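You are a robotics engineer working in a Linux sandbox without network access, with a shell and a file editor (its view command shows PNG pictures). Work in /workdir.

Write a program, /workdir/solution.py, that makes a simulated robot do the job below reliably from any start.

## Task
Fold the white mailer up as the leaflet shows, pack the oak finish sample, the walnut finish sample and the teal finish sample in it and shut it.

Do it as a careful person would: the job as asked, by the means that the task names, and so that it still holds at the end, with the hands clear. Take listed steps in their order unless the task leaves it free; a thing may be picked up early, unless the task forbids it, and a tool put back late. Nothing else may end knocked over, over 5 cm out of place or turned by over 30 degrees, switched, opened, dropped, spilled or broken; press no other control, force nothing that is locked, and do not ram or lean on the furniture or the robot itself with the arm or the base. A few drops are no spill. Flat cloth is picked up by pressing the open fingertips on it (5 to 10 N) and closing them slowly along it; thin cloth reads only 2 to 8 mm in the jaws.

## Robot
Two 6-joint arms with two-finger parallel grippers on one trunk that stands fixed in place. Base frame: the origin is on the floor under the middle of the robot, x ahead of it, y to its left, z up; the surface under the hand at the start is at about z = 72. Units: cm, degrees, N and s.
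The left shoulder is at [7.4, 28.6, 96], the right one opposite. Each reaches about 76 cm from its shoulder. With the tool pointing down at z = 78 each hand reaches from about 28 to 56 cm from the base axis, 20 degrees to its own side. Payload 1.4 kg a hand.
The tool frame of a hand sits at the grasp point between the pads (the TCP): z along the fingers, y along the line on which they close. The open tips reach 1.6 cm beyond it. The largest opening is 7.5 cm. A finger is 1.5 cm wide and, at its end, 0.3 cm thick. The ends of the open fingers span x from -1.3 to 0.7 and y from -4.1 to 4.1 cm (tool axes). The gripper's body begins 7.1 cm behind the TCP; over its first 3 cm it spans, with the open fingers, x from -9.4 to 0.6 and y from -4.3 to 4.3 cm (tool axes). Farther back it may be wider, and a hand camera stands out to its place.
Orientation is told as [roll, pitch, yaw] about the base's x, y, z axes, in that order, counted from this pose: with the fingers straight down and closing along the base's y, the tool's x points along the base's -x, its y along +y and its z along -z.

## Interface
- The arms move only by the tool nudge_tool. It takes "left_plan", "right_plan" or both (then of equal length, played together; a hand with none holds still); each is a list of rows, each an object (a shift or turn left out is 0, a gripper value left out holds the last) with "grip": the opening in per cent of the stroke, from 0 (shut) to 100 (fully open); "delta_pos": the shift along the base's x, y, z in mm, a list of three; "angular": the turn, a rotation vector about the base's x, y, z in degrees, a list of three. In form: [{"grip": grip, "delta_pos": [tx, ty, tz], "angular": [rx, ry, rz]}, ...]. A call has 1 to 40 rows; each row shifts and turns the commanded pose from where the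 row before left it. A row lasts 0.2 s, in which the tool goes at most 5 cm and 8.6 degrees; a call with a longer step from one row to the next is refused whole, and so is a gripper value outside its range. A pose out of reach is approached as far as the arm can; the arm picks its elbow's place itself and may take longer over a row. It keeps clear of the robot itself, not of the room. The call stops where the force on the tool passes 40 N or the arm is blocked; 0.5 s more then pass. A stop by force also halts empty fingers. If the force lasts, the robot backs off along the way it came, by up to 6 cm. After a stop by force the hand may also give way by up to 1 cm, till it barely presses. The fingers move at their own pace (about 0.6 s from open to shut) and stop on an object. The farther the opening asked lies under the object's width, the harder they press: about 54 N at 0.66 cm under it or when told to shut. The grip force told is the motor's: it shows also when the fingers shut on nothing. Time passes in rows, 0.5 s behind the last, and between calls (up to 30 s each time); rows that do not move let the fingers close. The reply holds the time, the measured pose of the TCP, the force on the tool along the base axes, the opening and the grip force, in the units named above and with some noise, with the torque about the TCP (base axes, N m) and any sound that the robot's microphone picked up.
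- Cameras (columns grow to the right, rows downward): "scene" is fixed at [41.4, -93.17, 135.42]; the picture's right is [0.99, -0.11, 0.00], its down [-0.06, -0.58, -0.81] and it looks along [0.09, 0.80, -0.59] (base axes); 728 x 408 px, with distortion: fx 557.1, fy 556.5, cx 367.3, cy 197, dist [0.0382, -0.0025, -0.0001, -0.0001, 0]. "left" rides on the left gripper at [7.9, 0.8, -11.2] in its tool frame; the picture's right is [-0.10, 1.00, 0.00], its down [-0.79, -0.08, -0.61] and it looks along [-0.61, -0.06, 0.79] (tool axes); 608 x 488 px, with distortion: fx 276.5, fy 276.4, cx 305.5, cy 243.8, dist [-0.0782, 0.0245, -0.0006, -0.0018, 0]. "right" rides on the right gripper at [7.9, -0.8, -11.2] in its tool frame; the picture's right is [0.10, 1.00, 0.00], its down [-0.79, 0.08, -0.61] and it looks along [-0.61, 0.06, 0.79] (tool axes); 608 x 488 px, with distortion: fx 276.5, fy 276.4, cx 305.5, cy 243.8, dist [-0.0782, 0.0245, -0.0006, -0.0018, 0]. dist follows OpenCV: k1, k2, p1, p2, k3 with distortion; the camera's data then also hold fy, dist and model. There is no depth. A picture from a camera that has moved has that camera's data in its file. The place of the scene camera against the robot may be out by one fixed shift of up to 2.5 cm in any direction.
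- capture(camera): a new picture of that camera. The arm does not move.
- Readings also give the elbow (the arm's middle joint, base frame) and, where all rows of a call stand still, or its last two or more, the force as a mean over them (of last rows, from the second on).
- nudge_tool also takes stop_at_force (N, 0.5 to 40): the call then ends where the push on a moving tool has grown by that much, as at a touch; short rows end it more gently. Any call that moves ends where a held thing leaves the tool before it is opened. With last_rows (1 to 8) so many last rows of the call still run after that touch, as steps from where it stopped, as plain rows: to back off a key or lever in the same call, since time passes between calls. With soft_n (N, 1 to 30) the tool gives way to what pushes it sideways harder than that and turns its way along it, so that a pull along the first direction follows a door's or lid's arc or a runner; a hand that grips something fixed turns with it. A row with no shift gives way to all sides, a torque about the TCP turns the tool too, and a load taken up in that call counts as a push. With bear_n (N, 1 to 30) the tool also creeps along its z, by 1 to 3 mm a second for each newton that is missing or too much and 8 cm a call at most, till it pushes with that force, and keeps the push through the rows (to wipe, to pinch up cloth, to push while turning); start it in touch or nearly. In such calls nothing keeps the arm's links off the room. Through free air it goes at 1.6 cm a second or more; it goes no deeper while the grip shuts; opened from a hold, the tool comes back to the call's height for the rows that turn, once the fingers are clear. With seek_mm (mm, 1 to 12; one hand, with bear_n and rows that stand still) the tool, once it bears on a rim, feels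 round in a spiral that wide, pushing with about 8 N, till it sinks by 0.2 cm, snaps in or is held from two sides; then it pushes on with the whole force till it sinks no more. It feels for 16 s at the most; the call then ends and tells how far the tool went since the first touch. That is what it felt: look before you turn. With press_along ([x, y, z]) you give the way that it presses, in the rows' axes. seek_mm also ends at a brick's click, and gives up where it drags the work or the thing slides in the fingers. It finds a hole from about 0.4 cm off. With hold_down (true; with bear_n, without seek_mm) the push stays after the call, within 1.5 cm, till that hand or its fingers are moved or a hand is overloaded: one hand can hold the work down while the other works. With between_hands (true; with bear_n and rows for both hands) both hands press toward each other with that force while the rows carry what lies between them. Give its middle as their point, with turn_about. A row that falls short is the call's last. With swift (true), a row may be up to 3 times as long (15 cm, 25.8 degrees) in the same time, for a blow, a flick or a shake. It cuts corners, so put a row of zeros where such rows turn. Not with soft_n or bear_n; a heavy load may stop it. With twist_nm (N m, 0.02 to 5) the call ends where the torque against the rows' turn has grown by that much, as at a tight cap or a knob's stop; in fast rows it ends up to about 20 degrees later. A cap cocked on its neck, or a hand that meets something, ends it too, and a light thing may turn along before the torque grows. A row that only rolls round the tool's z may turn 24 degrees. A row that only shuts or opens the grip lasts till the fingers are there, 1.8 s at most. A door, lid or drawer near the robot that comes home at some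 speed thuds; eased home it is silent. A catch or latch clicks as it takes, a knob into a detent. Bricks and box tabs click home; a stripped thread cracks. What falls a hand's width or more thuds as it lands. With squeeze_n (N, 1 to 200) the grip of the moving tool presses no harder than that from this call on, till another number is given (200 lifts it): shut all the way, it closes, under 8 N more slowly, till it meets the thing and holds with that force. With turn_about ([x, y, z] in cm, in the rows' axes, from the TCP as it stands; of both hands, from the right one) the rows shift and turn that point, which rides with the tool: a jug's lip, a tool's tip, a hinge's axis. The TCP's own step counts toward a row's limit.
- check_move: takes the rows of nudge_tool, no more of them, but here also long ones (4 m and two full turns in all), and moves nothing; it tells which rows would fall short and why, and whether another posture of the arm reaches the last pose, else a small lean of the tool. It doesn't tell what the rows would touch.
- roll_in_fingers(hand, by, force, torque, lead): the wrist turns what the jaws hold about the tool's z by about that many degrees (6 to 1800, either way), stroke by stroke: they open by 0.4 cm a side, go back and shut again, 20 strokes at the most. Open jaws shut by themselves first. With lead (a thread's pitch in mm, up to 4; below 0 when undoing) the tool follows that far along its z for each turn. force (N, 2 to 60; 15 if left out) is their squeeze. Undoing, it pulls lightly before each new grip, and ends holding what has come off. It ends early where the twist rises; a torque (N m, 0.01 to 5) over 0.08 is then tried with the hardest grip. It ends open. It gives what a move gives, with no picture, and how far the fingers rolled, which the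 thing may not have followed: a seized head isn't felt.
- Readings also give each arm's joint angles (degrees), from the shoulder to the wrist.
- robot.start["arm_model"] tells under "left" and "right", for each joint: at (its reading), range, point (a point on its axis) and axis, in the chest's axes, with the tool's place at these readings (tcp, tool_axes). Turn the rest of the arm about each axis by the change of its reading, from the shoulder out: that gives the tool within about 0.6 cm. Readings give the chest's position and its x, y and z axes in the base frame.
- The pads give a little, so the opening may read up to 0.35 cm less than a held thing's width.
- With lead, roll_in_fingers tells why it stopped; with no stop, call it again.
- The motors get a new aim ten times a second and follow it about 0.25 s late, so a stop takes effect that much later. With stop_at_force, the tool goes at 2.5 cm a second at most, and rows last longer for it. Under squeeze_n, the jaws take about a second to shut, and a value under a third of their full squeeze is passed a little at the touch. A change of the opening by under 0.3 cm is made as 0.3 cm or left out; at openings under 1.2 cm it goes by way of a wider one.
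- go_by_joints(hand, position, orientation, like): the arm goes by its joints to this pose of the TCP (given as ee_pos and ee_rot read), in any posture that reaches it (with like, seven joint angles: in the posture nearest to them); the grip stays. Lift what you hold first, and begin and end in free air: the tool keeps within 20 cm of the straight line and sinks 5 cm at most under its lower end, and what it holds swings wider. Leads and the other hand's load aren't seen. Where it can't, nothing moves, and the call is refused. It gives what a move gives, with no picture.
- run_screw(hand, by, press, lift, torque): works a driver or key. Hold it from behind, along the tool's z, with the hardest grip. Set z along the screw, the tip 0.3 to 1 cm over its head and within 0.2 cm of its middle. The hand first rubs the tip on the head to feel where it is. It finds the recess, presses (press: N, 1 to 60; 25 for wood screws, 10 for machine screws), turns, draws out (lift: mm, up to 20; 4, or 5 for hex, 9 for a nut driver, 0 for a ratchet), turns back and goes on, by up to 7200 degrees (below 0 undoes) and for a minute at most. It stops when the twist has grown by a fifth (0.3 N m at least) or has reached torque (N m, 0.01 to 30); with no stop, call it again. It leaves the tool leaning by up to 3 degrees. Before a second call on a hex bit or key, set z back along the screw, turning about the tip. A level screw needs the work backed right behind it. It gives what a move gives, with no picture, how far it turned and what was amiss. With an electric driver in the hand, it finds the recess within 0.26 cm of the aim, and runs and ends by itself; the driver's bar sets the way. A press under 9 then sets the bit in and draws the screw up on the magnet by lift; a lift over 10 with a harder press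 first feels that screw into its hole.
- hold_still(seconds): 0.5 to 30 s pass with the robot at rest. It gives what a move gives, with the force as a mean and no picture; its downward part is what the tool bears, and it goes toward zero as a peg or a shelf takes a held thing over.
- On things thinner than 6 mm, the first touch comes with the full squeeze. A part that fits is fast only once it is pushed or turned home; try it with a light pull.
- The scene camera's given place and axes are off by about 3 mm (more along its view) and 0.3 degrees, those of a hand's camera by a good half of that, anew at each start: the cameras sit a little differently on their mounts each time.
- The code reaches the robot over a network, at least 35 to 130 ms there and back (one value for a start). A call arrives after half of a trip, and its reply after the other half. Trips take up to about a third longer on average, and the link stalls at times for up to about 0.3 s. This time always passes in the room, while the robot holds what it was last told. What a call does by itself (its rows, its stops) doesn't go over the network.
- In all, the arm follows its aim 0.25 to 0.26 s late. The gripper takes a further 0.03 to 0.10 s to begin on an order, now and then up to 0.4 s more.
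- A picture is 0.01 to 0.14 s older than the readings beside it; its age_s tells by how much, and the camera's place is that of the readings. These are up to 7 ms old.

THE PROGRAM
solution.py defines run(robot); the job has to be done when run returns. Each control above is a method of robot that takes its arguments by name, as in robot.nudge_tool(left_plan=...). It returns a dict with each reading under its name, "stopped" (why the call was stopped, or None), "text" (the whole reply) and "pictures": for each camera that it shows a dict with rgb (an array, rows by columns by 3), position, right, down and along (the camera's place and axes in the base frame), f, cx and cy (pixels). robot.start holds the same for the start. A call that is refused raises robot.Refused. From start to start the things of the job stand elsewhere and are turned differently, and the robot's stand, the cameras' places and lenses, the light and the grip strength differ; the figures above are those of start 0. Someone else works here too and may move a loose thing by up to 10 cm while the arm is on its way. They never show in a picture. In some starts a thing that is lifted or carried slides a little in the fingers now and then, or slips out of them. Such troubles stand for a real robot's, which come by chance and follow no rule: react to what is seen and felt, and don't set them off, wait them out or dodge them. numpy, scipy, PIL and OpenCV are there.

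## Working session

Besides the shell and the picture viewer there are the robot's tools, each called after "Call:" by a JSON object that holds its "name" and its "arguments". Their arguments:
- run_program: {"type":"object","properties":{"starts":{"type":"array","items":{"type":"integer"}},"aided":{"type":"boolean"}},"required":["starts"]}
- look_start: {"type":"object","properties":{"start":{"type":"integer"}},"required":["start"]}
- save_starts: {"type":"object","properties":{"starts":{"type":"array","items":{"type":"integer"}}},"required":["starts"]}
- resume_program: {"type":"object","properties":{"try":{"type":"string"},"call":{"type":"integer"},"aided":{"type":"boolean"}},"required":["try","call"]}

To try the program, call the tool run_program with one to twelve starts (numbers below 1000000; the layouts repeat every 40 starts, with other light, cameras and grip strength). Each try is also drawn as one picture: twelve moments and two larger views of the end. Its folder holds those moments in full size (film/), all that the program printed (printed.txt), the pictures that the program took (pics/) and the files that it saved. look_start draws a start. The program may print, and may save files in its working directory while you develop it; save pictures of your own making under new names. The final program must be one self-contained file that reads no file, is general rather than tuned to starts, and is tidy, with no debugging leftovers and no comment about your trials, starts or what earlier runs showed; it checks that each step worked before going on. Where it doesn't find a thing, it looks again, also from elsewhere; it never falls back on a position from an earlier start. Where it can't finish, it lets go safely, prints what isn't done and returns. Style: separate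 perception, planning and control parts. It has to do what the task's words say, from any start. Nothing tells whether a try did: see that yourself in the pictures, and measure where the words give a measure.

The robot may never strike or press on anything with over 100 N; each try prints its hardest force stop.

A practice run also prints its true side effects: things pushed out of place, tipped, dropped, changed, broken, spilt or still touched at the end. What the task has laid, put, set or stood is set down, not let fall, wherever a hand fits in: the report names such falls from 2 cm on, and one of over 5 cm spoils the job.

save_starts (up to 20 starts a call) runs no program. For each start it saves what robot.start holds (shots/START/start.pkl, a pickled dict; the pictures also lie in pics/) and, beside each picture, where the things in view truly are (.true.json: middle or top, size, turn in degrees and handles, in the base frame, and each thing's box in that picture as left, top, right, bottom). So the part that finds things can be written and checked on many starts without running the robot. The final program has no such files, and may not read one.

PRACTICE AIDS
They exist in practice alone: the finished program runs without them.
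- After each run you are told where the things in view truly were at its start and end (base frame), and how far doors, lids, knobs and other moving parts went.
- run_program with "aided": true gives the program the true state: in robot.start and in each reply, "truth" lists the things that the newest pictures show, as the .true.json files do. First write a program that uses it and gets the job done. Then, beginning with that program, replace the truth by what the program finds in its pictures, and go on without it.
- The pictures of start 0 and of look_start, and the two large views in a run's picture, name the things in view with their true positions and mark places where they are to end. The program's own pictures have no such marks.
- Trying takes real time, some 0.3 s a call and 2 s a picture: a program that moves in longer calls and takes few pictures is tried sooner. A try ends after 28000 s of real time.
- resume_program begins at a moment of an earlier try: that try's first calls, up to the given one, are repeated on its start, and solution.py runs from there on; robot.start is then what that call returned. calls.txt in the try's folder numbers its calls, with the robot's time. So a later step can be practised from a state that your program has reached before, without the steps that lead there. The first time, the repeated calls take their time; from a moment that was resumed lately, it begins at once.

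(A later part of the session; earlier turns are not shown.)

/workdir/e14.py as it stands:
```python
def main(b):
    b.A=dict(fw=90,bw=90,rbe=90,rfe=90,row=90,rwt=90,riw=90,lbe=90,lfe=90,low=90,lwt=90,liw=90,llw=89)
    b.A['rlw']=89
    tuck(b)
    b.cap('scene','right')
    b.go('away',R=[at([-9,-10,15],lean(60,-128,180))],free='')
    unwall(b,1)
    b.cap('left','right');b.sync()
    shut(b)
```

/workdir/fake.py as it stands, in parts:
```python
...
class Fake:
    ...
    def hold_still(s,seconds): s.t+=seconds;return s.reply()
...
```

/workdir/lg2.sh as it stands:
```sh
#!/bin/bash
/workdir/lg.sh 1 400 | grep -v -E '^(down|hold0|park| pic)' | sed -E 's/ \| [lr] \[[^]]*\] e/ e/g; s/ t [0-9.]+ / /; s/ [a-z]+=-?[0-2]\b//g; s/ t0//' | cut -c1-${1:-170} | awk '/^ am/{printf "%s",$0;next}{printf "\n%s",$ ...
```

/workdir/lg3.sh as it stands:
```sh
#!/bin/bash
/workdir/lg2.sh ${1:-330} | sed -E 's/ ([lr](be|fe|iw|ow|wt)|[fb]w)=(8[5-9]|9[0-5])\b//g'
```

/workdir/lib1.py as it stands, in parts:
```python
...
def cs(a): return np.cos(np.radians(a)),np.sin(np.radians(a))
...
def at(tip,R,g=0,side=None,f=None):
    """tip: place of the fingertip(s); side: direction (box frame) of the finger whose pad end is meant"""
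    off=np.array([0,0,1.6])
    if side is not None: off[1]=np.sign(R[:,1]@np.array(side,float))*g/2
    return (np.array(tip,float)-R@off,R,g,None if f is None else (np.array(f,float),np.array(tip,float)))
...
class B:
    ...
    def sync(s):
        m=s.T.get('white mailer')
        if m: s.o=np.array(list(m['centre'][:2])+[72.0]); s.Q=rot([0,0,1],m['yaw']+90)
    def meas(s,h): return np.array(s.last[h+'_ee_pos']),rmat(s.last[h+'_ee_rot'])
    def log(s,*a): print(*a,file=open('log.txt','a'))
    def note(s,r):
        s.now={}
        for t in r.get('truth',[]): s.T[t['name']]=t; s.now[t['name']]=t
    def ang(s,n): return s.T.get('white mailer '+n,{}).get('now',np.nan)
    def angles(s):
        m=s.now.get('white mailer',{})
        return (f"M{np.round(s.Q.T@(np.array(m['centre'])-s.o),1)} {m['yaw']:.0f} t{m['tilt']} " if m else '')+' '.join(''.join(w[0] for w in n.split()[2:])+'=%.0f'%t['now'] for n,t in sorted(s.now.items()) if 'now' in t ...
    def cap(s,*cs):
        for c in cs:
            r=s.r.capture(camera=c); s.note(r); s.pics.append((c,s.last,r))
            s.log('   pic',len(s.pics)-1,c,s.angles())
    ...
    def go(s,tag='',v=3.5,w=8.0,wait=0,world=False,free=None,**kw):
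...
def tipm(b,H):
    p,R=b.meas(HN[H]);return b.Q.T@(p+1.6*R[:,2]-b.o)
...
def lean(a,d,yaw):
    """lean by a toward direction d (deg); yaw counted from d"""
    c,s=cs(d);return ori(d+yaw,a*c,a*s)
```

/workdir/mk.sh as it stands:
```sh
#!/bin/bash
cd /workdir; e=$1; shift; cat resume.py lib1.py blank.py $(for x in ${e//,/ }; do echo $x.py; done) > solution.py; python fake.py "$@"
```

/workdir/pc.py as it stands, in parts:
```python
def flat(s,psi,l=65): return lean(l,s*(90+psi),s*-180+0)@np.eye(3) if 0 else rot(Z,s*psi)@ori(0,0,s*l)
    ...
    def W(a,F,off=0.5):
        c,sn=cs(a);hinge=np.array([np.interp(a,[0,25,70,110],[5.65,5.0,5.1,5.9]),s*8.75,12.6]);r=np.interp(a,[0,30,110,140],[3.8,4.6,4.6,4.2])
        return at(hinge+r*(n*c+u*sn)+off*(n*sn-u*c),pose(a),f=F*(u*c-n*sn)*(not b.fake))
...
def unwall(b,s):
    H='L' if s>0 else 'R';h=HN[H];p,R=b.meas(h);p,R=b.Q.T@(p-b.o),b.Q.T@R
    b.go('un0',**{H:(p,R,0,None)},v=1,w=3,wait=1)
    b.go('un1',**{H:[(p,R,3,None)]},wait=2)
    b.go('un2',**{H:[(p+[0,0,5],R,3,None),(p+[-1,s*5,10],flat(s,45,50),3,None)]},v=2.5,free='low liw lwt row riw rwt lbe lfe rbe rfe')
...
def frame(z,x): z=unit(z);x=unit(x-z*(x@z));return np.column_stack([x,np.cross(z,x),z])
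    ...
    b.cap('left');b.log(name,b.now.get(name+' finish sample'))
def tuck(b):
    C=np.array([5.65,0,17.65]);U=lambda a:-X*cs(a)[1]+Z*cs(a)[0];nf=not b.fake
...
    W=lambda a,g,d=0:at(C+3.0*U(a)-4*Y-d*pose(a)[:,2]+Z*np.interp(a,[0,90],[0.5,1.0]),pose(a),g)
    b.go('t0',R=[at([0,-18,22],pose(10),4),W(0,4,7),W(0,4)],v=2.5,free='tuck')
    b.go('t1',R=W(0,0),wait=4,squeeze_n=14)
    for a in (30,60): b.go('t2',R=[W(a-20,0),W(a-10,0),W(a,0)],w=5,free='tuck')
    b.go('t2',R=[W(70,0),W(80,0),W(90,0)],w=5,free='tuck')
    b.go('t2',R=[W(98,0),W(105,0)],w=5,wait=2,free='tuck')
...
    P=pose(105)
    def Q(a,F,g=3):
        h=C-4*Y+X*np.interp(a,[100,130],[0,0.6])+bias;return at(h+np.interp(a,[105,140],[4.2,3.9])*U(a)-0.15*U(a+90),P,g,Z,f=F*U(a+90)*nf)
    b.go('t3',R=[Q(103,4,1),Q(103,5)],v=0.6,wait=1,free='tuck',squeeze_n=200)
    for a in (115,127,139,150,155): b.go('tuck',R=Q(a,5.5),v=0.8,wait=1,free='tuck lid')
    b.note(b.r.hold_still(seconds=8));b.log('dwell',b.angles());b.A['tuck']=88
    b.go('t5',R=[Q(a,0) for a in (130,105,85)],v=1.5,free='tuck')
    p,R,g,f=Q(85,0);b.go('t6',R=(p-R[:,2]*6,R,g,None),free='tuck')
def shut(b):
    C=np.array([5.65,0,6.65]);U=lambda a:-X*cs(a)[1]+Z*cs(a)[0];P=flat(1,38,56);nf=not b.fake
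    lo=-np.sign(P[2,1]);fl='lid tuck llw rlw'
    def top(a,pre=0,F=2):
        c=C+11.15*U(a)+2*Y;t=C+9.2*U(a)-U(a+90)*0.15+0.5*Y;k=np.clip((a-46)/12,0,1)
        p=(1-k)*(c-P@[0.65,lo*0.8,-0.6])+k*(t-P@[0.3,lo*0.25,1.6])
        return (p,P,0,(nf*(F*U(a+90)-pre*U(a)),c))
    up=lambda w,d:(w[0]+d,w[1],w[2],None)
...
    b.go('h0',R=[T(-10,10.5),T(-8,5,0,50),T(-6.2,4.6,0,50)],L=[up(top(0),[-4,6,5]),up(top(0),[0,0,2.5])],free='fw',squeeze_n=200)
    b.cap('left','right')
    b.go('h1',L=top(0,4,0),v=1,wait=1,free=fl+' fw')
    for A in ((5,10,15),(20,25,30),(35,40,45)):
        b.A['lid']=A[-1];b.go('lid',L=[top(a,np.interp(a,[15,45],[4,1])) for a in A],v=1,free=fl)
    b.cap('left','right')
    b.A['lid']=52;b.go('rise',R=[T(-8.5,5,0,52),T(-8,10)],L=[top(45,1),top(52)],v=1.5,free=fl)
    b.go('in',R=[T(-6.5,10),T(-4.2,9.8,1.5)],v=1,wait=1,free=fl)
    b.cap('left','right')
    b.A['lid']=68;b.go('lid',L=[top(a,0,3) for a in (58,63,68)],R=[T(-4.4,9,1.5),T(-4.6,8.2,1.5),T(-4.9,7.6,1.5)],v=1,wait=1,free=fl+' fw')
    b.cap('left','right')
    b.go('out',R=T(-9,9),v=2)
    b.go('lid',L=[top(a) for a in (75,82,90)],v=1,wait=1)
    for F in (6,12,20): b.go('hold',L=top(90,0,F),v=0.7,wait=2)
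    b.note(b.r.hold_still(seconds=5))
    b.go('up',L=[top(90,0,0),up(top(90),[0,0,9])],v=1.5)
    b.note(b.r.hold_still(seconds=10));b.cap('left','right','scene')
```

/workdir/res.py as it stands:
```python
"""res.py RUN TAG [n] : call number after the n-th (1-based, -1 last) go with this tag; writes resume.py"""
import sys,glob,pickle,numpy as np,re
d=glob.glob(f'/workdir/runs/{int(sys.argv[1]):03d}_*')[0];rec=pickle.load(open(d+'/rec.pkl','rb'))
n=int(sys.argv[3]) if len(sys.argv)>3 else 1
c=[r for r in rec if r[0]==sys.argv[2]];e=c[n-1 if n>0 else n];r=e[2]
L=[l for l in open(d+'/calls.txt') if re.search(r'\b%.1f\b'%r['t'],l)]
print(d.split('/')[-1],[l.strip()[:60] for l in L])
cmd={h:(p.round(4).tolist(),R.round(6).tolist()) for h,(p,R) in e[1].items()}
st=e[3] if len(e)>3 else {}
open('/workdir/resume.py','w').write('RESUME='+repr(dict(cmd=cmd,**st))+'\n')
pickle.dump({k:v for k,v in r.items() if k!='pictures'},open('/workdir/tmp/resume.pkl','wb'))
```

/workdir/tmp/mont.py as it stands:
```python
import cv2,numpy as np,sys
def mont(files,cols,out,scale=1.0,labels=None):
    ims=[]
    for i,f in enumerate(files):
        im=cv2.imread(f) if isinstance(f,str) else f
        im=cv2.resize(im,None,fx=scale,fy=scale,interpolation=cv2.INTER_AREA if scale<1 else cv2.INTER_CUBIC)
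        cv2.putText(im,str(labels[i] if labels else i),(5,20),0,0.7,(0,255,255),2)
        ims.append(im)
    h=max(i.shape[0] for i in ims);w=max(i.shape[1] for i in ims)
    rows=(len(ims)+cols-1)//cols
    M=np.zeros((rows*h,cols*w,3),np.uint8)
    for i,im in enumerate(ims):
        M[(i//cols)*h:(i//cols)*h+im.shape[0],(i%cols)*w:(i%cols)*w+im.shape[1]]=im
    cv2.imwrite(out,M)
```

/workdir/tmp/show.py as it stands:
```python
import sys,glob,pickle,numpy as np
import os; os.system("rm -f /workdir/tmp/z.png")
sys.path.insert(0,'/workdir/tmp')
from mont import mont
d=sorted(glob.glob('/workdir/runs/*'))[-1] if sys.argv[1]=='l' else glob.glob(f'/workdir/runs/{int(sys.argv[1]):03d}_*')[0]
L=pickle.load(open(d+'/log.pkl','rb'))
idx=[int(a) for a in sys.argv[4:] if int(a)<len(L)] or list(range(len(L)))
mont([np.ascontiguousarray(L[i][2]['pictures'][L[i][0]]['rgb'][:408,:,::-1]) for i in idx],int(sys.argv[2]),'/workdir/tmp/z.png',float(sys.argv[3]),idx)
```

```bash
cd /workdir; python - <<'EOF'
s=open('pc.py').read()
s=s.replace("""    b.go('t2',R=[W(70,0),W(80,0),W(90,0)],w=5,free='tuck')
    b.go('t2',R=[W(98,0),W(105,0)],w=5,wait=2,free='tuck')
    bias=nf*(tipm(b,'R')-(C+3.0*U(103)-4*Y))*[0,0,1];b.log('bias',bias)
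    P=pose(105)""","""    b.go('t2',R=[W(70,0),W(80,0)],w=5,wait=2,free='tuck')
    bias=nf*(tipm(b,'R')-(C+3.0*U(80)-4*Y))*[0,0,1];b.log('bias',bias)
    P=pose(72)""")
s=s.replace("Q(103,4,1),Q(103,5)","Q(80,3,1),Q(82,4.5)").replace("(115,127,139,150,155)","(92,104,116,128,140,152)").replace("[105,140],[4.2,3.9]","[105,140],[4.4,3.9]").replace("[0,50],[56,42]","[0,50],[56,45]")
open('pc.py','w').write(s)
EOF
./mk.sh pb,pc,e14 21
```

```text
!! tuck ik0.0 arms 6.6 root root plat 8.9 m4 low 10.5 rail card 0.2 r.f2 rlw r[ 46  45 126 -68  85 -78] lim20
!! t5 ik0.0 arms 6.5 m5 root plat 8.6 m4 low 11.0 rail card 0.7 r.f2 rlw r[ 49  34 133 -64  88 -78] lim20
!! un2 ik0.0 arms 14.4 m5 rail plat 1.5 cam low 4.7 cam card 0.0 l.f2 fw l[-24   4 155  -6  46  37] lim16
time 77
```

Call:
{"name": "resume_program", "arguments": {"try": "061_start21", "call": 268, "aided": true}}

```text
start 21: the program ran to its end; ended at 583 s after 50 calls; force stops 0; side effects: sample mailer flap is still touched; picture: runs/063_start21/film.png
truly, at the start (base frame, cm): white mailer middle [40.7, 5.3, 72.1], turned -67.0 degrees; oak finish sample middle [36.9, -24.5, 74.2], turned -94.0 degrees; white mailer inside top [41.0, 5.5, 72.3], turned -67.0 degrees; walnut finish sample middle [45.8, -25.0, 74.2], turned -94.0 degrees; teal finish sample middle [54.8, -25.6, 74.2], turned -94.0 degrees; white mailer front wall middle [32.5, 1.8, 72.1], turned to 0.0 degrees (shut 90.0, open 0.0); white mailer left front ear middle [27.9, 12.9, 72.1], turned to -0.0 degrees (shut 90.0, open 0.0); sample board middle [45.8, -25.0, 72.7], turned -94.0 degrees; white mailer right front ear middle [37.3, -9.2, 72.1], turned to -0.0 degrees (shut 90.0, open 0.0); white mailer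 left outer wall middle [35.5, 17.3, 72.1], turned to -0.0 degrees (shut 90.0, open 0.0); white mailer right inner wall middle [48.6, -13.3, 72.1], turned to 0.0 degrees (shut 90.0, open 0.0); white mailer left wall top middle [34.1, 20.6, 72.1], turned to 0.0 degrees (shut 90.0, open 0.0); white mailer right wall top middle [47.2, -10.0, 72.1], turned to 0.0 degrees (shut 90.0, open 0.0); white mailer right outer wall middle [45.8, -6.7, 72.1], turned to -0.0 degrees (shut 90.0, open 0.0); white mailer left inner wall middle [32.7, 23.9, 72.1], turned to 0.0 degrees (shut 90.0, open 0.0); white mailer back wall middle [48.9, 8.8, 72.1], turned to -0.0 degrees (shut 90.0, open 0.0)
truly, at the end (base frame, cm): white mailer middle [40.4, 11.7, 72.2], turned -76.0 degrees; oak finish sample middle [41.4, 10.4, 73.1], turned -167.0 degrees; white mailer inside top [40.8, 11.8, 72.3], turned -76.0 degrees; walnut finish sample middle [41.1, 10.4, 74.7], turned -167.0 degrees; teal finish sample middle [41.1, 10.3, 76.3], turned -168.0 degrees; white mailer tuck flap middle [39.0, 11.3, 88.0], turned to 83.2 degrees (shut 90.0, open 0.0); white mailer front wall middle [35.0, 10.4, 75.4], turned to 90.6 degrees (shut 90.0, open 0.0); white mailer lid middle [43.8, 12.5, 83.7], turned to 21.1 degrees (shut 90.0, open 0.0); white mailer right front ear middle [39.6, 1.7, 75.2], turned to 89.5 degrees (shut 90.0, open 0.0); white mailer left lid wing middle [39.6, 20.5, 82.8], turned to 88.4 degrees (shut 90.0, open 0.0); white mailer right wall top middle [42.7, 2.4, 78.6], turned to 95.1 degrees (shut 90.0, open 0.0); white mailer right inner wall middle [42.6, 2.8, 75.4], turned to 84.6 degrees (shut 90.0, open 0.0); white mailer right lid wing middle [43.9, 2.9, 82.9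], turned to 74.8 degrees (shut 90.0, open 0.0); white mailer right outer wall middle [42.7, 2.1, 75.4], turned to 89.6 degrees (shut 90.0, open 0.0); white mailer left wall top middle [38.2, 20.9, 78.7], turned to 82.0 degrees (shut 90.0, open 0.0); white mailer back wall middle [45.9, 13.0, 75.4], turned to 91.2 degrees (shut 90.0, open 0.0)
truly, parts that move: white mailer front wall turns from 90 (shut) to 0 (open) degrees: 0 at the start, 0 to 91.2 on the way, 90.6 at the end; white mailer left front ear turns from 90 (shut) to 0 (open) degrees: -0 at the start, -0 to 89.6 on the way, 89.5 at the end; white mailer right front ear turns from 90 (shut) to 0 (open) degrees: -0 at the start, -0 to 89.5 on the way, 89.5 at the end; white mailer left outer wall turns from 90 (shut) to 0 (open) degrees: -0 at the start, -0 to 90.1 on the way, 89.6 at the end; white mailer right inner wall turns from 90 (shut) to 0 (open) degrees: 0 at the start, 0 to 92.2 on the way, 84.6 at the end; white mailer left wall top turns from 90 (shut) to 0 (open) degrees: 0 at the start, 0 to 82.4 on the way, 82 at the end; white mailer right wall top turns from 90 (shut) to 0 (open) degrees: 0 at the start, 0 to 95.1 on the way, 95.1 at the end; white mailer right outer wall turns from 90 (shut) to 0 (open) degrees: -0 at the start, -0 to 89.6 on the way, 89.6 at the end
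```

```bash
cd /workdir; ./lg3.sh 250 | sed 's/ liw=9[0-9]//; s/ lwt=82//; s/ [lr]lw=8[89]//g'
```

```text
t0 M[0.2 -0.1 0.1] -84 e [-0.1 -0.1 0.5] F [-0.2 0.4 -0.2] o 4.01 0.0
t1 M[0.1 -0.2 0.2] -84 tf=-3 e [0.1 -0.1 0.3] F [0.0 -0.7 -0.6] o 0.27 13.9
t2 M[0.2 -0.1 0.2] -84 l=6 tf=18 e [-0.6 0. 0.8] F [0.9 -3.0 4.1] o 0.29 15.9
t2 M[0.2 -0.1 0.2] -84 tf=57 e [0.2 -0.2 1. ] F [-1.2 -3.0 2.8] o 0.27 14.1
t2 M[0.2 -0.1 0.2] -84 tf=81 e [0.4 -0.4 0.9] F [-1.3 -2.5 2.0] o 0.27 14.2
bias [0. -0. 1.88136241]
t3 M[0.2 -0.1 0.1] -84 l=8 tf=61 e [-0.1 -0.2 -0.3] F [-0.6 -2.0 3.7] o 3.04 2.0
tuck M[0.2 -0.1 0.1] -84 l=8 tf=63 e [-0. -0.2 0.2] F [-0.3 -0.7 5.7] o 3.06 1.9
tuck M[0.2 -0.1 0.1] -84 l=6 tf=67 e [0.3 -0.3 1.1] F [-0.4 -0.6 6.4] o 3.06 2.3
tuck M[0.2 -0.1 0.1] -84 tf=73 e [0.7 -0.3 1.9] F [-1.9 -0.9 5.7] o 3.06 2.4
tuck M[0.2 -0.1 0.1] -84 tf=75 e [0.9 -0.4 2.6] F [-1.8 -0.5 4.9] o 3.06 2.4
tuck M[0.2 -0.1 0.1] -84 rlw=86 tf=74 e [1.2 -0.4 2.9] F [-2.3 -0.3 4.8] o 3.04 2.4
tuck M[0.2 -0.1 0.1] -84 rlw=78 tf=74 e [1.4 -0.5 3.2] F [-1.9 -0.4 4.8] o 3.04 1.7
dwell M[0.2 -0.1 0.1] -84 rlw=78 tf=74
t5 M[0.2 -0.1 0.1] -84 l=9 rlw=78 tf=52 e [0.3 -0. 0.5] F [1.5 0.2 1.2] o 3.02 0.3
t6 M[0.2 -0.1 0.2] -84 rlw=78 tf=41 e [0. 0.2 0.4] F [-0.1 1.1 -0.9] o 3.02 0.1
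away M[0.2 -0.1 0.1] -84 rlw=78 e [-0.1 -0. 0.1] F [-0.9 -0.9 -0.1]
un0 M[0.2 -0.1 0.2] -84 rlw=78 e [0.1 -0.1 0.1] F [-0.7 -0.3 0.7] o 0.86 40.5
un1 M[0.2 -0.1 0.1] -84 rlw=78 e [0.1 -0.1 0.1] F [0.2 0.3 -1.3] o 2.97 0.1
un2 M[0.2 -0.1 0.1] -84 rlw=78 tf=41 e [-0. -0.3 0. ] F [-1.0 -0.4 -1.0] o 2.97 0.0
h0 M[0.1 0.1 0.1] -84 rlw=78 tf=41 e [-0.1 -0.2 -0. ] F [-0.6 0.3 0.4] e [-0.1 0. 0.3] F [-2.2 -0.7 1.2]
h1 M[0.2 0.1 0.2] -84 t1 rlw=78 tf=67 e [-0.2 0.1 -0.4] F [-1.0 -0.5 3.3]
lid M[0.1 0.1 0.1] -84 l=10 rlw=78 tf=56 e [0.1 0.1 -0.3] F [0.0 0.0 3.9]
lid M[0.1 0.1 0.2] -84 t1 l=18 rlw=78 tf=51 e [1.1 0.1 0.4] F [3.0 1.1 3.0]
lid M[0.1 0.1 0.4] -84 t2 l=19 rlw=78 tf=54 e [2.7 0.2 2.2] F [3.3 0.8 4.5]
rise M[-1.4 -0.3 0.1] -85 l=19 rlw=77 tf=59 e [2.6 -0.2 3.1] F [0.8 3.0 7.2] e [-0. -0. -0.1] F [0.3 0.6 -0.7]
in M[-0.2 0.3 0.1] -76 l=18 rlw=76 tf=58 e [-0.2 0.1 0.4] F [-5.1 -3.9 2.3]
lid M[-0.1 0.3 0.1] -76 l=20 rlw=76 tf=74 e [5. 0.1 5.2] F [0.9 4.9 11.0] e [0.3 0.1 0.9] F [-4.0 -2.2 1.8]
out M[-0.6 -0.3 0.1] -78 l=22 rlw=76 tf=70 e [0.1 0. -0.1] F [0.2 0.7 -0.9]
lid M[-0.4 -0.9 0.1] -79 l=22 rlw=76 tf=84 e [5.3 -1.1 8.4] F [-3.4 5.5 17.5]
hold M[-0.4 -1. 0.1] -79 l=22 rlw=76 tf=84 e [5.3 -1.1 8.2] F [-4.1 5.3 18.4]
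hold M[-0.3 -1.1 0.2] -79 l=18 rlw=76 tf=73 stopped in row 7 (left hand): the arm was blocked; the commanded pose is now the measured one e [5.5 -1.4 9.9] F [-0.1 -0.7 2.6]
hold M[1.4 -1.4 0.2] -76 l=16 rlw=75 tf=69 stopped in row 30 (left hand): the arm was blocked (hand on something outside); the commanded pose is now the measured one e [6.4 -2. 10.5] F [-0.8 -2.1
up M[-2. 0.2 0.2] -76 l=21 rlw=75 tf=83 e [1.8 -0.3 -0.4] F [1.9 -0.8 4.2]
```

```bash
cd /workdir; python - <<'EOF'
s=open('pc.py').read()
i=s.index("def tuck(b):");j=s.index("def shut(b):")
s=s[:i]+'''def tuck(b):
    C=np.array([5.65,0,17.65]);U=lambda a:-X*cs(a)[1]+Z*cs(a)[0];nf=not b.fake
    def pose(a): c,s=cs(np.interp(a,[0,50],[56,42]));z=-c*U(a)+s*Y;return frame(z,-U(a))
    W=lambda a,g,d=0:at(C+3.9*U(a)-3.5*Y-d*pose(a)[:,2]+Z*np.interp(a,[0,90],[0.5,1.0]),pose(a),g)
    b.go('t0',R=[at([0,-18,22],pose(10),4),W(0,4,7),W(0,4)],v=2.5,free='tuck')
    b.go('t1',R=W(0,0),wait=4,squeeze_n=20)
    for a in (30,60): b.go('t2',R=[W(a-20,0),W(a-10,0),W(a,0)],w=5,free='tuck')
    b.go('t2',R=[W(70,0),W(80,0)],w=5,wait=2,free='tuck')
    bias=nf*(tipm(b,'R')-(C+3.9*U(80)-3.5*Y))*[0,0,1];b.log('bias',bias)
    P=pose(78);g=2.4;h=C-3.5*Y+0.3*X+bias
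    Q=lambda a,F,g=g,r=4.1,am=None:at(h+r*U(a)-0.15*U(a+90),P,g,Z,f=F*U((a if am is None else am)+90)*nf)
    b.go('t3',R=[Q(82,3,0.8),Q(84,5)],v=0.6,wait=1,free='tuck',squeeze_n=200)
    a=82;F=5.5
    for k in range(12):
        t=min(a+15,160);b.go('tuck',R=Q(t,F,am=(a+t)/2),v=0.8,wait=1,free='tuck lid')
        p,R=b.meas('right');d=b.Q.T@(p+R@[0,np.sign(R[2,1])*g/2,1.6]-b.o)-h
        am=np.degrees(np.arctan2(-d[0],d[2]))%360 if nf else t;rm=np.hypot(d[0],d[2]);stall=F>=11 and am<a+2
        F=np.clip(F+2*np.radians(t-am)*rm,0,11);a=am;b.log('   am %.0f rm %.1f F %.1f'%(am,rm,F))
        if a>=152 or stall: break
    b.note(b.r.hold_still(seconds=8));b.log('dwell',b.angles());b.A['tuck']=88
    b.go('t5',R=[Q(a,0) for a in (130,105,85)],v=1.5,free='tuck')
    p,R,g,f=Q(85,0);b.go('t6',R=(p-R[:,2]*6,R,g,None),free='tuck')
'''+s[j:]
open('pc.py','w').write(s)
s=open('e14.py').read()
s=s.replace("    b.cap('scene','right')\n","    b.cap('scene','right')\n    if b.ang('tuck flap')<75 and not b.fake: return\n")
open('e14.py','w').write(s)
EOF
./mk.sh pb,pc,e14 21
```

```text
!! tuck ik0.0 arms 5.3 root root plat 7.3 m4 low 9.8 rail card 0.4 r.f2 rlw r[ 48  50 124 -75  91 -82] lim13
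!! un2 ik0.0 arms 14.4 m5 rail plat 1.5 cam low 4.7 cam card 0.0 l.f2 fw l[-24   4 155  -6  46  37] lim16
time 76
```

Call:
{"name": "resume_program", "arguments": {"try": "061_start21", "call": 268, "aided": true}}

```text
start 21: the program ran to its end; ended at 581 s after 53 calls; force stops 0; side effects: none; picture: runs/064_start21/film.png
truly, at the start (base frame, cm): white mailer middle [40.7, 5.3, 72.1], turned -67.0 degrees; oak finish sample middle [36.9, -24.5, 74.2], turned -94.0 degrees; white mailer inside top [41.0, 5.5, 72.3], turned -67.0 degrees; walnut finish sample middle [45.8, -25.0, 74.2], turned -94.0 degrees; teal finish sample middle [54.8, -25.6, 74.2], turned -94.0 degrees; white mailer front wall middle [32.5, 1.8, 72.1], turned to 0.0 degrees (shut 90.0, open 0.0); white mailer left front ear middle [27.9, 12.9, 72.1], turned to -0.0 degrees (shut 90.0, open 0.0); sample board middle [45.8, -25.0, 72.7], turned -94.0 degrees; white mailer right front ear middle [37.3, -9.2, 72.1], turned to -0.0 degrees (shut 90.0, open 0.0); white mailer left outer wall middle [35.5, 17.3, 72.1], turned to -0.0 degrees (shut 90.0, open 0.0); white mailer right inner wall middle [48.6, -13.3, 72.1], turned to 0.0 degrees (shut 90.0, open 0.0); white mailer left wall top middle [34.1, 20.6, 72.1], turned to 0.0 degrees (shut 90.0, open 0.0); white mailer right wall top middle [47.2, -10.0, 72.1], turned to 0.0 degrees (shut 90.0, open 0.0); white mailer right outer wall middle [45.8, -6.7, 72.1], turned to -0.0 degrees (shut 90.0, open 0.0); white mailer left inner wall middle [32.7, 23.9, 72.1], turned to 0.0 degrees (shut 90.0, open 0.0); white mailer back wall middle [48.9, 8.8, 72.1], turned to -0.0 degrees (shut 90.0, open 0.0)
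truly, at the end (base frame, cm): white mailer middle [43.5, 11.9, 72.1], turned -68.0 degrees; oak finish sample middle [45.4, 10.5, 73.1], turned -158.0 degrees; white mailer inside top [43.9, 12.0, 72.3], turned -68.0 degrees; walnut finish sample middle [45.2, 10.4, 74.7], turned -159.0 degrees; teal finish sample middle [45.2, 10.4, 76.3], turned -159.0 degrees; white mailer tuck flap middle [37.8, 9.5, 86.0], turned to 8.1 degrees (shut 90.0, open 0.0); white mailer front wall middle [38.3, 9.7, 75.4], turned to 90.1 degrees (shut 90.0, open 0.0); white mailer lid middle [44.4, 12.2, 81.7], turned to 54.9 degrees (shut 90.0, open 0.0); white mailer left lid wing middle [39.9, 19.8, 79.7], turned to 88.6 degrees (shut 90.0, open 0.0); white mailer right front ear middle [44.2, 1.9, 75.3], turned to 89.5 degrees (shut 90.0, open 0.0); white mailer left wall top middle [40.0, 20.7, 78.7], turned to 82.1 degrees (shut 90.0, open 0.0); white mailer left front ear middle [37.1, 19.5, 75.3], turned to 89.5 degrees (shut 90.0, open 0.0); white mailer right lid wing middle [46.4, 3.6, 79.7], turned to 89.1 degrees (shut 90.0, open 0.0); white mailer right wall top middle [47.1, 3.0, 78.7], turned to 87.2 degrees (shut 90.0, open 0.0); white mailer right inner wall middle [47.0, 3.4, 75.5], turned to 92.2 degrees (shut 90.0, open 0.0); white mailer right outer wall middle [47.2, 2.7, 75.4], turned to 89.6 degrees (shut 90.0, open 0.0)
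truly, parts that move: white mailer front wall turns from 90 (shut) to 0 (open) degrees: 0 at the start, 0 to 90.1 on the way, 90.1 at the end; white mailer left front ear turns from 90 (shut) to 0 (open) degrees: -0 at the start, -0 to 90 on the way, 89.5 at the end; white mailer right front ear turns from 90 (shut) to 0 (open) degrees: -0 at the start, -0 to 89.5 on the way, 89.5 at the end; white mailer left outer wall turns from 90 (shut) to 0 (open) degrees: -0 at the start, -0 to 90.4 on the way, 89.6 at the end; white mailer right inner wall turns from 90 (shut) to 0 (open) degrees: 0 at the start, 0 to 92.2 on the way, 92.2 at the end; white mailer left wall top turns from 90 (shut) to 0 (open) degrees: 0 at the start, 0 to 82.9 on the way, 82.1 at the end; white mailer right wall top turns from 90 (shut) to 0 (open) degrees: 0 at the start, 0 to 87.2 on the way, 87.2 at the end; white mailer right outer wall turns from 90 (shut) to 0 (open) degrees: -0 at the start, -0 to 89.6 on the way, 89.6 at the end
```

```bash
cd /workdir; ./lg3.sh 250 | sed 's/ liw=9[0-9]//; s/ lwt=82//; s/ [lr]lw=8[89]//g'
```

```text
t0 M[0.2 -0.1 0.1] -84 e [-0.1 -0.1 0.4] F [-1.4 -0.2 -0.6] o 4.01 0.0
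t1 M[0.1 -0.2 0.2] -84 tf=-3 e [0.1 0. 0.2] F [-0.5 -0.9 -0.6] o 0.23 24.6
t2 M[0.2 -0.1 0.3] -84 t1 lwt=83 l=6 tf=18 e [-0.6 0.2 0.8] F [0.5 -0.9 3.3] o 0.25 25.2
t2 M[0.2 -0.1 0.3] -84 t1 lwt=83 tf=58 e [0.1 0. 1. ] F [-1.2 -3.5 2.2] o 0.25 25.1
t2 M[0.2 -0.1 0.3] -84 t1 lwt=83 tf=81 e [0.4 -0.3 1. ] F [-0.9 -3.2 1.1] o 0.23 24.8
bias [0. -0. 1.93663494]
t3 M[0.2 -0.1 0.1] -84 l=4 tf=74 e [-0.1 -0.1 -0.3] F [-0.9 -1.5 4.0] o 2.47 1.7
tuck M[0.2 -0.1 0.1] -84 l=3 tf=76 e [0. -0.2 0.5] F [-0.5 -1.6 5.2] o 2.47 2.9 am 88 rm 4.1 F 6.8
tuck M[0.2 -0.1 0.1] -84 tf=80 e [0.2 -0.3 0.6] F [-0.9 -1.1 6.5] o 2.48 3.1 am 92 rm 3.9 F 8.3
tuck M[0.2 -0.1 0.1] -84 l=4 tf=108 e [-0. -0.3 -0.3] F [-0.9 0.5 7.7] o 2.48 3.3 am 108 rm 4.2 F 8.1
tuck M[0.2 -0.1 0.1] -84 tf=120 e [0.3 -0.4 0.5] F [-1.7 1.2 6.8] o 2.45 2.3 am 117 rm 3.7 F 8.9
tuck M[0.2 -0.1 0.1] -84 tf=123 e [0.4 -0.5 0.9] F [-1.6 0.5 6.0] o 2.45 3.2 am 122 rm 3.3 F 10.0
tuck M[0.2 -0.1 0.1] -84 l=-5 tf=126 e [0.7 -0.5 1.1] F [-1.8 1.3 7.2] o 2.45 3.7 am 129 rm 2.9 F 10.8
tuck M[0.2 -0.1 0.1] -84 l=-7 tf=129 e [0.9 -0.5 1.3] F [-2.0 1.6 7.1] o 2.47 3.7 am 140 rm 2.5 F 11.0
tuck M[0.2 -0.1 0.1] -84 l=-9 tf=133 e [1.2 -0.6 1.7] F [-2.5 1.7 6.0] o 2.43 2.6 am 158 rm 2.1 F 10.7
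dwell M[0.2 -0.1 0.1] -84 l=-9 tf=133
t5 M[0.5 0.1 0.3] -84 t1 l=-4 tf=95 stopped in row 5 (right hand): the held thing left the tool; the commanded pose is now the measured one e [1.9 -0.1 -0.4] F [-0.6 0.4 1.7] o 2.39 
t5 M[0.3 0.1 0.2] -83 l=3 tf=88 e [0.1 0.1 -0.5] F [0.2 0.5 -0.2] o 2.39 0.2
t6 M[0.3 0.1 0.2] -84 tf=80 e [-0.4 -0.1 -1.5] F [0.9 0.1 -0.5] o 2.39 0.1
away M[0.3 -0. 0.2] -84 e [-0.2 -0.1 -1.2] F [0.1 1.3 -1.6]
un0 M[0.2 -0. 0.2] -84 e [-0. -0. 0.] F [0.1 0.1 0.3] o 0.86 40.8
un1 M[0.2 -0. 0.1] -84 e [-0.2 0. -0.2] F [-0.1 -0.3 -0.6] o 2.97 0.0
un2 M[0.2 -0. 0.1] -84 tf=80 e [-0.4 -0.2 -0.3] F [0.2 -0.6 0.7] o 2.97 0.1
h0 M[0.2 0.1 0.1] -83 tf=80 e [-0.3 0.1 -0.3] F [-0.8 0.0 -0.6] e [-0.3 0. -0.8] F [-1.4 -0.1 1.5]
h1 M[0.2 0.1 0.1] -83 tf=80 e [-0.4 0.4 -0.7] F [0.3 -0.3 2.8]
lid M[0.2 0.1 0.1] -83 l=12 tf=80 e [-0. 0.3 -0.6] F [1.6 -0.2 3.8]
lid M[0.1 0.1 0.1] -82 l=21 tf=75 e [0.9 0.4 -0. ] F [3.1 0.0 1.6]
lid M[0. 0.1 0.1] -82 l=27 tf=65 e [2. 0.4 1.2] F [3.9 0.7 2.4]
rise M[-1.6 -1.4 0.3] -84 t1 l=30 tf=46 e [1. -0.9 2.2] F [2.7 -0.3 5.5] e [-1.9 -1.3 -4. ] F [0.3 1.5 -3.9]
in M[0.2 -0.5 0.3] -71 t1 l=30 tf=41 e [-1.7 -1.2 -3.5] F [-3.5 -0.6 -2.7]
lid M[1. -0.1 0.2] -67 l=38 tf=38 e [2.9 -0.7 3.7] F [1.2 0.3 8.9] e [-1.1 -1.5 -3. ] F [-2.9 -2.5 -2.2]
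out M[0.7 -0.4 0.1] -69 l=61 tf=44 e [-0.4 -0.2 -1.2] F [0.5 0.4 -1.8]
lid M[0.9 -0.3 0.1] -68 l=73 tf=23 e [0.9 -0.6 1.6] F [-0.4 -0.1 4.7]
hold M[1. -0.1 0.1] -68 l=80 tf=5 e [0.6 -0.2 0.4] F [1.3 -0.9 5.5]
hold M[1. -0.1 0.1] -68 l=88 tf=-14 e [-0.1 0.6 -1.1] F [2.1 -0.2 5.4]
hold M[1. -0.1 0.1] -68 l=88 tf=-14 e [-0.5 0.7 -1.4] F [-1.4 -0.3 14.3]
up M[1.1 -0. 0.1] -68 l=55 tf=8 e [-0.4 -0. -0.3] F [0.1 0.4 -0.9]
```

```bash
cd /workdir; grep pic runs/064*/log.txt | cut -c1-40; python tmp/show.py l 3 0.7 0 1 2 3 4 5 6 7 8
```

```text
   pic 0 scene M[0.3 0.1 0.2] -84 t0 bw=
   pic 1 right M[0.3 0.1 0.2] -84 t0 bw=
   pic 2 left M[ 0.2 -0.   0.1] -84 t0 f
   pic 3 right M[ 0.2 -0.   0.1] -84 t0 
   pic 4 left M[0.2 0.1 0.1] -83 t0 bw=9
   pic 5 right M[0.2 0.1 0.1] -83 t0 bw=
   pic 6 left M[0.  0.1 0.1] -82 t0 bw=9
   pic 7 right M[0.  0.1 0.1] -82 t0 bw=
   pic 8 left M[ 0.2 -0.5  0.3] -71 t1 b
   pic 9 right M[ 0.2 -0.5  0.3] -71 t1 
   pic 10 left M[ 1.  -0.1  0.2] -67 t0 
   pic 11 right M[ 1.  -0.1  0.2] -67 t0
   pic 12 left M[ 1.1 -0.   0.1] -68 t0 
   pic 13 right M[ 1.1 -0.   0.1] -68 t0
   pic 14 scene M[ 1.1 -0.   0.1] -68 t0
```

View /workdir/tmp/z.png

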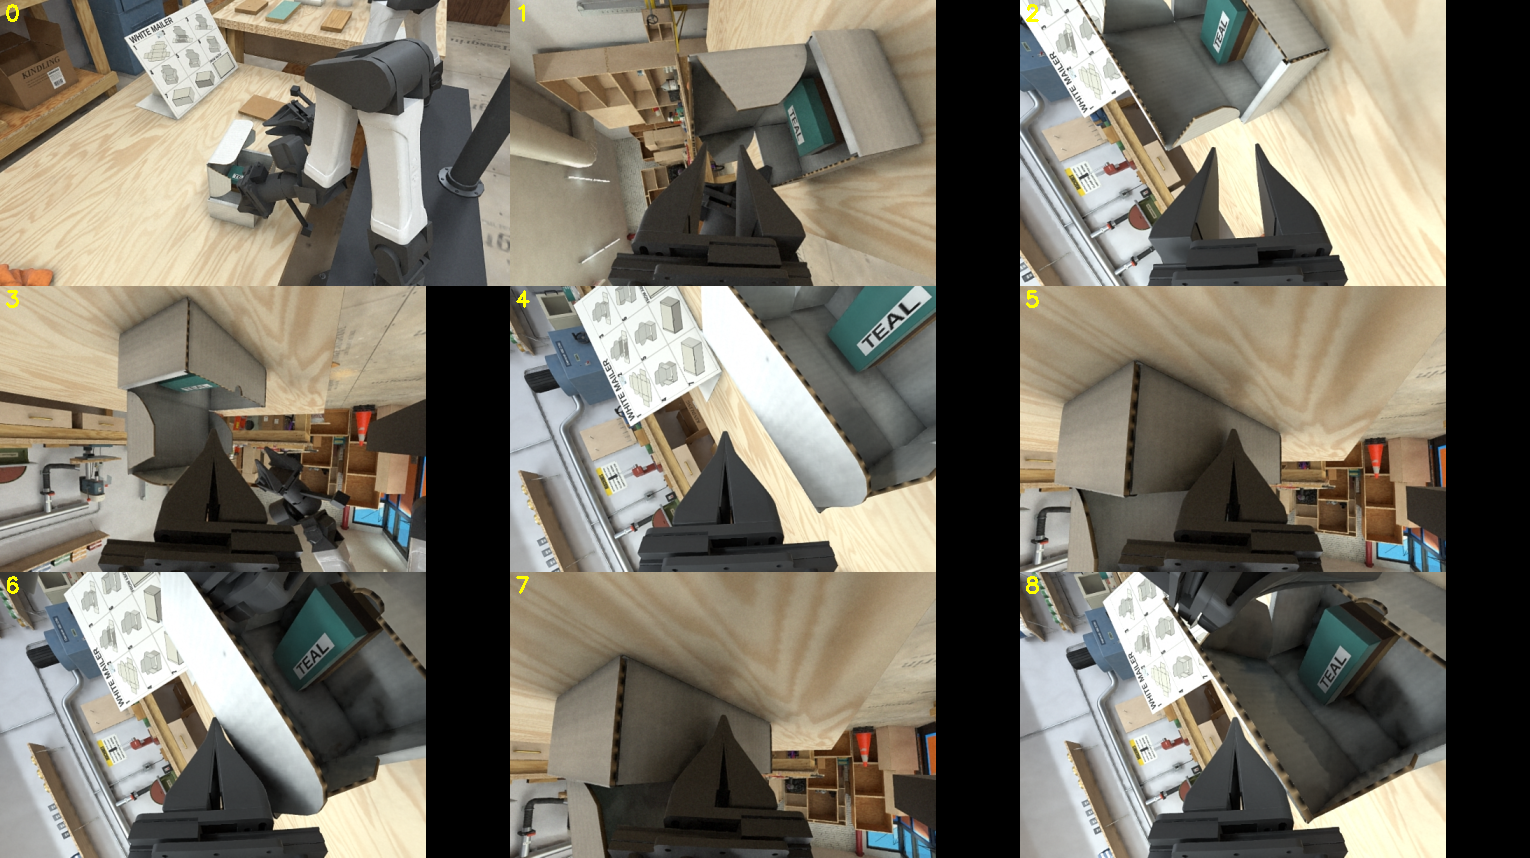

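```bash
cd /workdir; python - <<'EOF'
s=open('pc.py').read()
s=s.replace("PL=lambda l:lean(l,-128,180);T=lambda x,z,F=0,l=60:at([x,-1.5,z],PL(l),f=F*X*nf)","T=lambda x,z,F=0:at([x,-1.5,z+0.8],flat(-1,62,68),f=F*X*nf)")
s=s.replace("R=[T(-10,10.5),T(-8,5,0,50),T(-6.2,4.6,0,50)]","R=[T(-8,8),T(-7.5,4.5),T(-6.2,4.2)]").replace("T(-8.5,5,0,52),T(-8,10)","T(-8.5,5),T(-8.5,10)").replace("P=flat(1,38,56)","P=flat(1,35,52)")
s=s.replace("fl='lid tuck llw rlw'","fl='lid fw'")
open('pc.py','w').write(s)
open('e14.py','w').write('''def main(b):
    b.A=dict(fw=90,bw=90,rbe=90,rfe=90,row=90,rwt=90,riw=90,lbe=90,lfe=90,low=90,lwt=90,liw=90,llw=89,rlw=89,tuck=85)
    b.go('away',R=at([-6,-10,14],flat(-1,62,68)),free='')
    unwall(b,1)
    b.cap('left','right');b.sync()
    shut(b)
''')
EOF
python res.py 64 t6; ./mk.sh pb,pc,e14 21
```

```text
064_start21 ['286 527.9 s nudge_tool']
!! h0 ik0.0 arms 14.8 cam m5 plat 1.5 m4 low 4.3 rail card 1.6 l.f1 tuck l[  5  20 114   4  57  59] lim35 r[ 55  53 134 -74 109  98] lim13
!! h1 ik0.0 arms 13.5 cam rail plat 19.4 x13 low 19.0 rail card 0.4 l.f1 tuck l[  5  23 116  -1  57  59] lim55
!! lid ik0.0 arms 12.4 cam m5 plat 16.5 x13 low 18.7 rail card 0.4 l.f1 tuck l[  5  18 124  -5  57  60] lim51
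!! lid ik0.0 arms 10.9 cam m5 plat 13.8 x13 low 17.5 rail card 0.4 l.f1 tuck l[  6  15 132 -10  58  61] lim43
!! lid ik0.0 arms 9.3 cam cam plat 11.5 x13 low 15.8 rail card 0.4 l.f1 tuck l[  7  15 139 -17  58  61] lim36
!! rise ik0.0 arms 5.7 cam cam plat 1.2 cam low 4.7 rail card 0.4 l.f1 tuck l[  8  16 141 -21  59  62] lim34 r[ 58  37 142 -65 112  99] lim13
!! in ik0.0 arms 2.4 cam cam plat 2.6 cam low 9.9 rail card 0.0 r.f1 tuck r[ 52  40 135 -62 107  97] lim19
!! lid ik0.0 arms 2.0 cam cam plat 4.2 cam low 7.7 rail card 0.0 r.f1 tuck l[  8  19 145 -29  59  62] lim30 r[ 53  45 135 -67 108  97] lim21
!! out ik0.0 arms 2.7 cam cam plat 1.2 cam low 8.1 rail  r[ 58  40 142 -68 113 100] lim18
time 46
```

```bash
cd /workdir; sed -i 's/at(\[x,-1.5,z+0.8\],flat(-1,62,68)/at([x,-2,z+0.8],flat(-1,56,70)/' pc.py; sed -i 's/flat(-1,62,68)/flat(-1,56,70)/' e14.py; ./mk.sh pb,pc,e14 21 | cut -c1-90
```

```text
!! h0 ik0.0 arms 16.3 cam m5 plat 1.7 cam low 3.9 rail card 1.6 l.f1 tuck l[  5  20 114   
!! h1 ik0.0 arms 14.4 cam rail plat 19.4 x13 low 19.0 rail card 0.4 l.f1 tuck l[  5  23 11
!! lid ik0.0 arms 13.5 cam rail plat 16.5 x13 low 18.7 rail card 0.4 l.f1 tuck l[  5  18 1
!! lid ik0.0 arms 12.7 f1 f1 plat 13.8 x13 low 17.5 rail card 0.4 l.f1 tuck l[  6  15 132 
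!! lid ik0.0 arms 10.0 f1 f1 plat 11.5 x13 low 15.8 rail card 0.4 l.f1 tuck l[  7  15 139 
!! rise ik0.0 arms 6.9 f1 f1 plat 1.3 cam low 4.3 rail card 0.4 l.f1 tuck l[  8  16 141 -2
!! in ik0.0 arms 3.6 f1 f1 plat 2.1 cam low 9.5 rail card 0.0 r.f1 tuck r[ 48  42 136 -68 
!! lid ik0.0 arms 3.1 f1 f1 plat 4.2 cam low 7.3 rail card 0.0 r.f1 tuck l[  8  19 145 -29
!! out ik0.0 arms 4.0 f1 f1 plat 1.0 cam low 7.8 rail  r[ 55  42 144 -75 104  95] lim13
time 46
```

Call:
{"name": "resume_program", "arguments": {"try": "064_start21", "call": 286, "aided": true}}

```text
start 21: the program ran to its end; ended at 540 s after 10 calls; force stops 0; side effects: none; picture: runs/065_start21/film.png
truly, at the start (base frame, cm): white mailer middle [40.7, 5.3, 72.1], turned -67.0 degrees; oak finish sample middle [36.9, -24.5, 74.2], turned -94.0 degrees; white mailer inside top [41.0, 5.5, 72.3], turned -67.0 degrees; walnut finish sample middle [45.8, -25.0, 74.2], turned -94.0 degrees; teal finish sample middle [54.8, -25.6, 74.2], turned -94.0 degrees; white mailer front wall middle [32.5, 1.8, 72.1], turned to 0.0 degrees (shut 90.0, open 0.0); white mailer left front ear middle [27.9, 12.9, 72.1], turned to -0.0 degrees (shut 90.0, open 0.0); sample board middle [45.8, -25.0, 72.7], turned -94.0 degrees; white mailer right front ear middle [37.3, -9.2, 72.1], turned to -0.0 degrees (shut 90.0, open 0.0); white mailer left outer wall middle [35.5, 17.3, 72.1], turned to -0.0 degrees (shut 90.0, open 0.0); white mailer right inner wall middle [48.6, -13.3, 72.1], turned to 0.0 degrees (shut 90.0, open 0.0); white mailer left wall top middle [34.1, 20.6, 72.1], turned to 0.0 degrees (shut 90.0, open 0.0); white mailer right wall top middle [47.2, -10.0, 72.1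], turned to 0.0 degrees (shut 90.0, open 0.0); white mailer right outer wall middle [45.8, -6.7, 72.1], turned to -0.0 degrees (shut 90.0, open 0.0); white mailer left inner wall middle [32.7, 23.9, 72.1], turned to 0.0 degrees (shut 90.0, open 0.0); white mailer back wall middle [48.9, 8.8, 72.1], turned to -0.0 degrees (shut 90.0, open 0.0)
truly, at the end (base frame, cm): white mailer middle [42.5, 11.8, 72.1], turned -84.0 degrees; oak finish sample middle [43.8, 10.1, 73.1], turned -173.0 degrees; white mailer inside top [42.9, 11.9, 72.3], turned -84.0 degrees; walnut finish sample middle [43.6, 10.1, 74.7], turned -174.0 degrees; teal finish sample middle [43.6, 10.1, 76.3], turned -174.0 degrees; white mailer front wall middle [36.8, 11.2, 75.4], turned to 89.5 degrees (shut 90.0, open 0.0); white mailer tuck flap middle [44.9, 12.1, 90.1], turned to 79.6 degrees (shut 90.0, open 0.0); white mailer right wall top middle [43.5, 2.4, 78.7], turned to 87.2 degrees (shut 90.0, open 0.0); white mailer right inner wall middle [43.5, 2.8, 75.5], turned to 92.2 degrees (shut 90.0, open 0.0); white mailer right outer wall middle [43.6, 2.0, 75.4], turned to 89.6 degrees (shut 90.0, open 0.0); white mailer left lid wing middle [44.6, 20.9, 84.1], turned to 88.5 degrees (shut 90.0, open 0.0); white mailer right lid wing middle [46.5, 3.5, 84.1], turned to 89.2 degrees (shut 90.0, open 0.0); white mailer lid middle [47.9, 12.5, 84.1], turned to 1.4 degrees (shut 90.0, open 0.0); white mailer back wall middle [48.1, 12.5, 75.4], turned to 90.1 degrees (shut 90.0, open 0.0); white mailer left wall top middle [41.4, 21.3, 78.7], turned to 82.0 degrees (shut 90.0, open 0.0); white mailer left inner wall middle [41.4, 20.9, 75.5], turned to 97.3 degrees (shut 90.0, open 0.0)
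truly, parts that move: white mailer front wall turns from 90 (shut) to 0 (open) degrees: 0 at the start, 0 to 89.5 on the way, 89.5 at the end; white mailer left front ear turns from 90 (shut) to 0 (open) degrees: -0 at the start, -0 to 90 on the way, 89.5 at the end; white mailer right front ear turns from 90 (shut) to 0 (open) degrees: -0 at the start, -0 to 89.5 on the way, 89.5 at the end; white mailer left outer wall turns from 90 (shut) to 0 (open) degrees: -0 at the start, -0 to 90.4 on the way, 89.6 at the end; white mailer right inner wall turns from 90 (shut) to 0 (open) degrees: 0 at the start, 0 to 92.2 on the way, 92.2 at the end; white mailer left wall top turns from 90 (shut) to 0 (open) degrees: 0 at the start, 0 to 82.9 on the way, 82 at the end; white mailer right wall top turns from 90 (shut) to 0 (open) degrees: 0 at the start, 0 to 87.2 on the way, 87.2 at the end; white mailer right outer wall turns from 90 (shut) to 0 (open) degrees: -0 at the start, -0 to 89.6 on the way, 89.6 at the end
```

```bash
cd /workdir; ./lg3.sh 250 | sed 's/ liw=9[0-9]//; s/ lwt=82//; s/ [lr]lw=8[89]//g'
```

```text
away M[0.3 -0. 0.1] -84 e [-0.2 -0.1 -0.8] F [-0.6 -0.4 0.6]
un0 M[0.3 -0. 0.2] -84 e [-0. -0.1 0. ] F [-1.2 1.3 0.0] o 0.86 40.1
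un1 M[0.3 -0. 0.1] -84 e [-0.1 -0. -0.1] F [-1.5 0.7 1.0] o 2.97 0.0
un2 M[0.3 -0. 0.1] -84 tf=80 e [-0.2 -0.1 -0.1] F [-1.4 -0.7 0.0] o 2.97 0.0
h0 M[0. 0. 0.1] -84 tf=80 right hand out of reach approached as far as the arm can: row 4 (row 4: the arm would meet the robot's body; short by 1.4 cm and 0.0 degrees) e [-4.5 5.9 2.2] F [-
```

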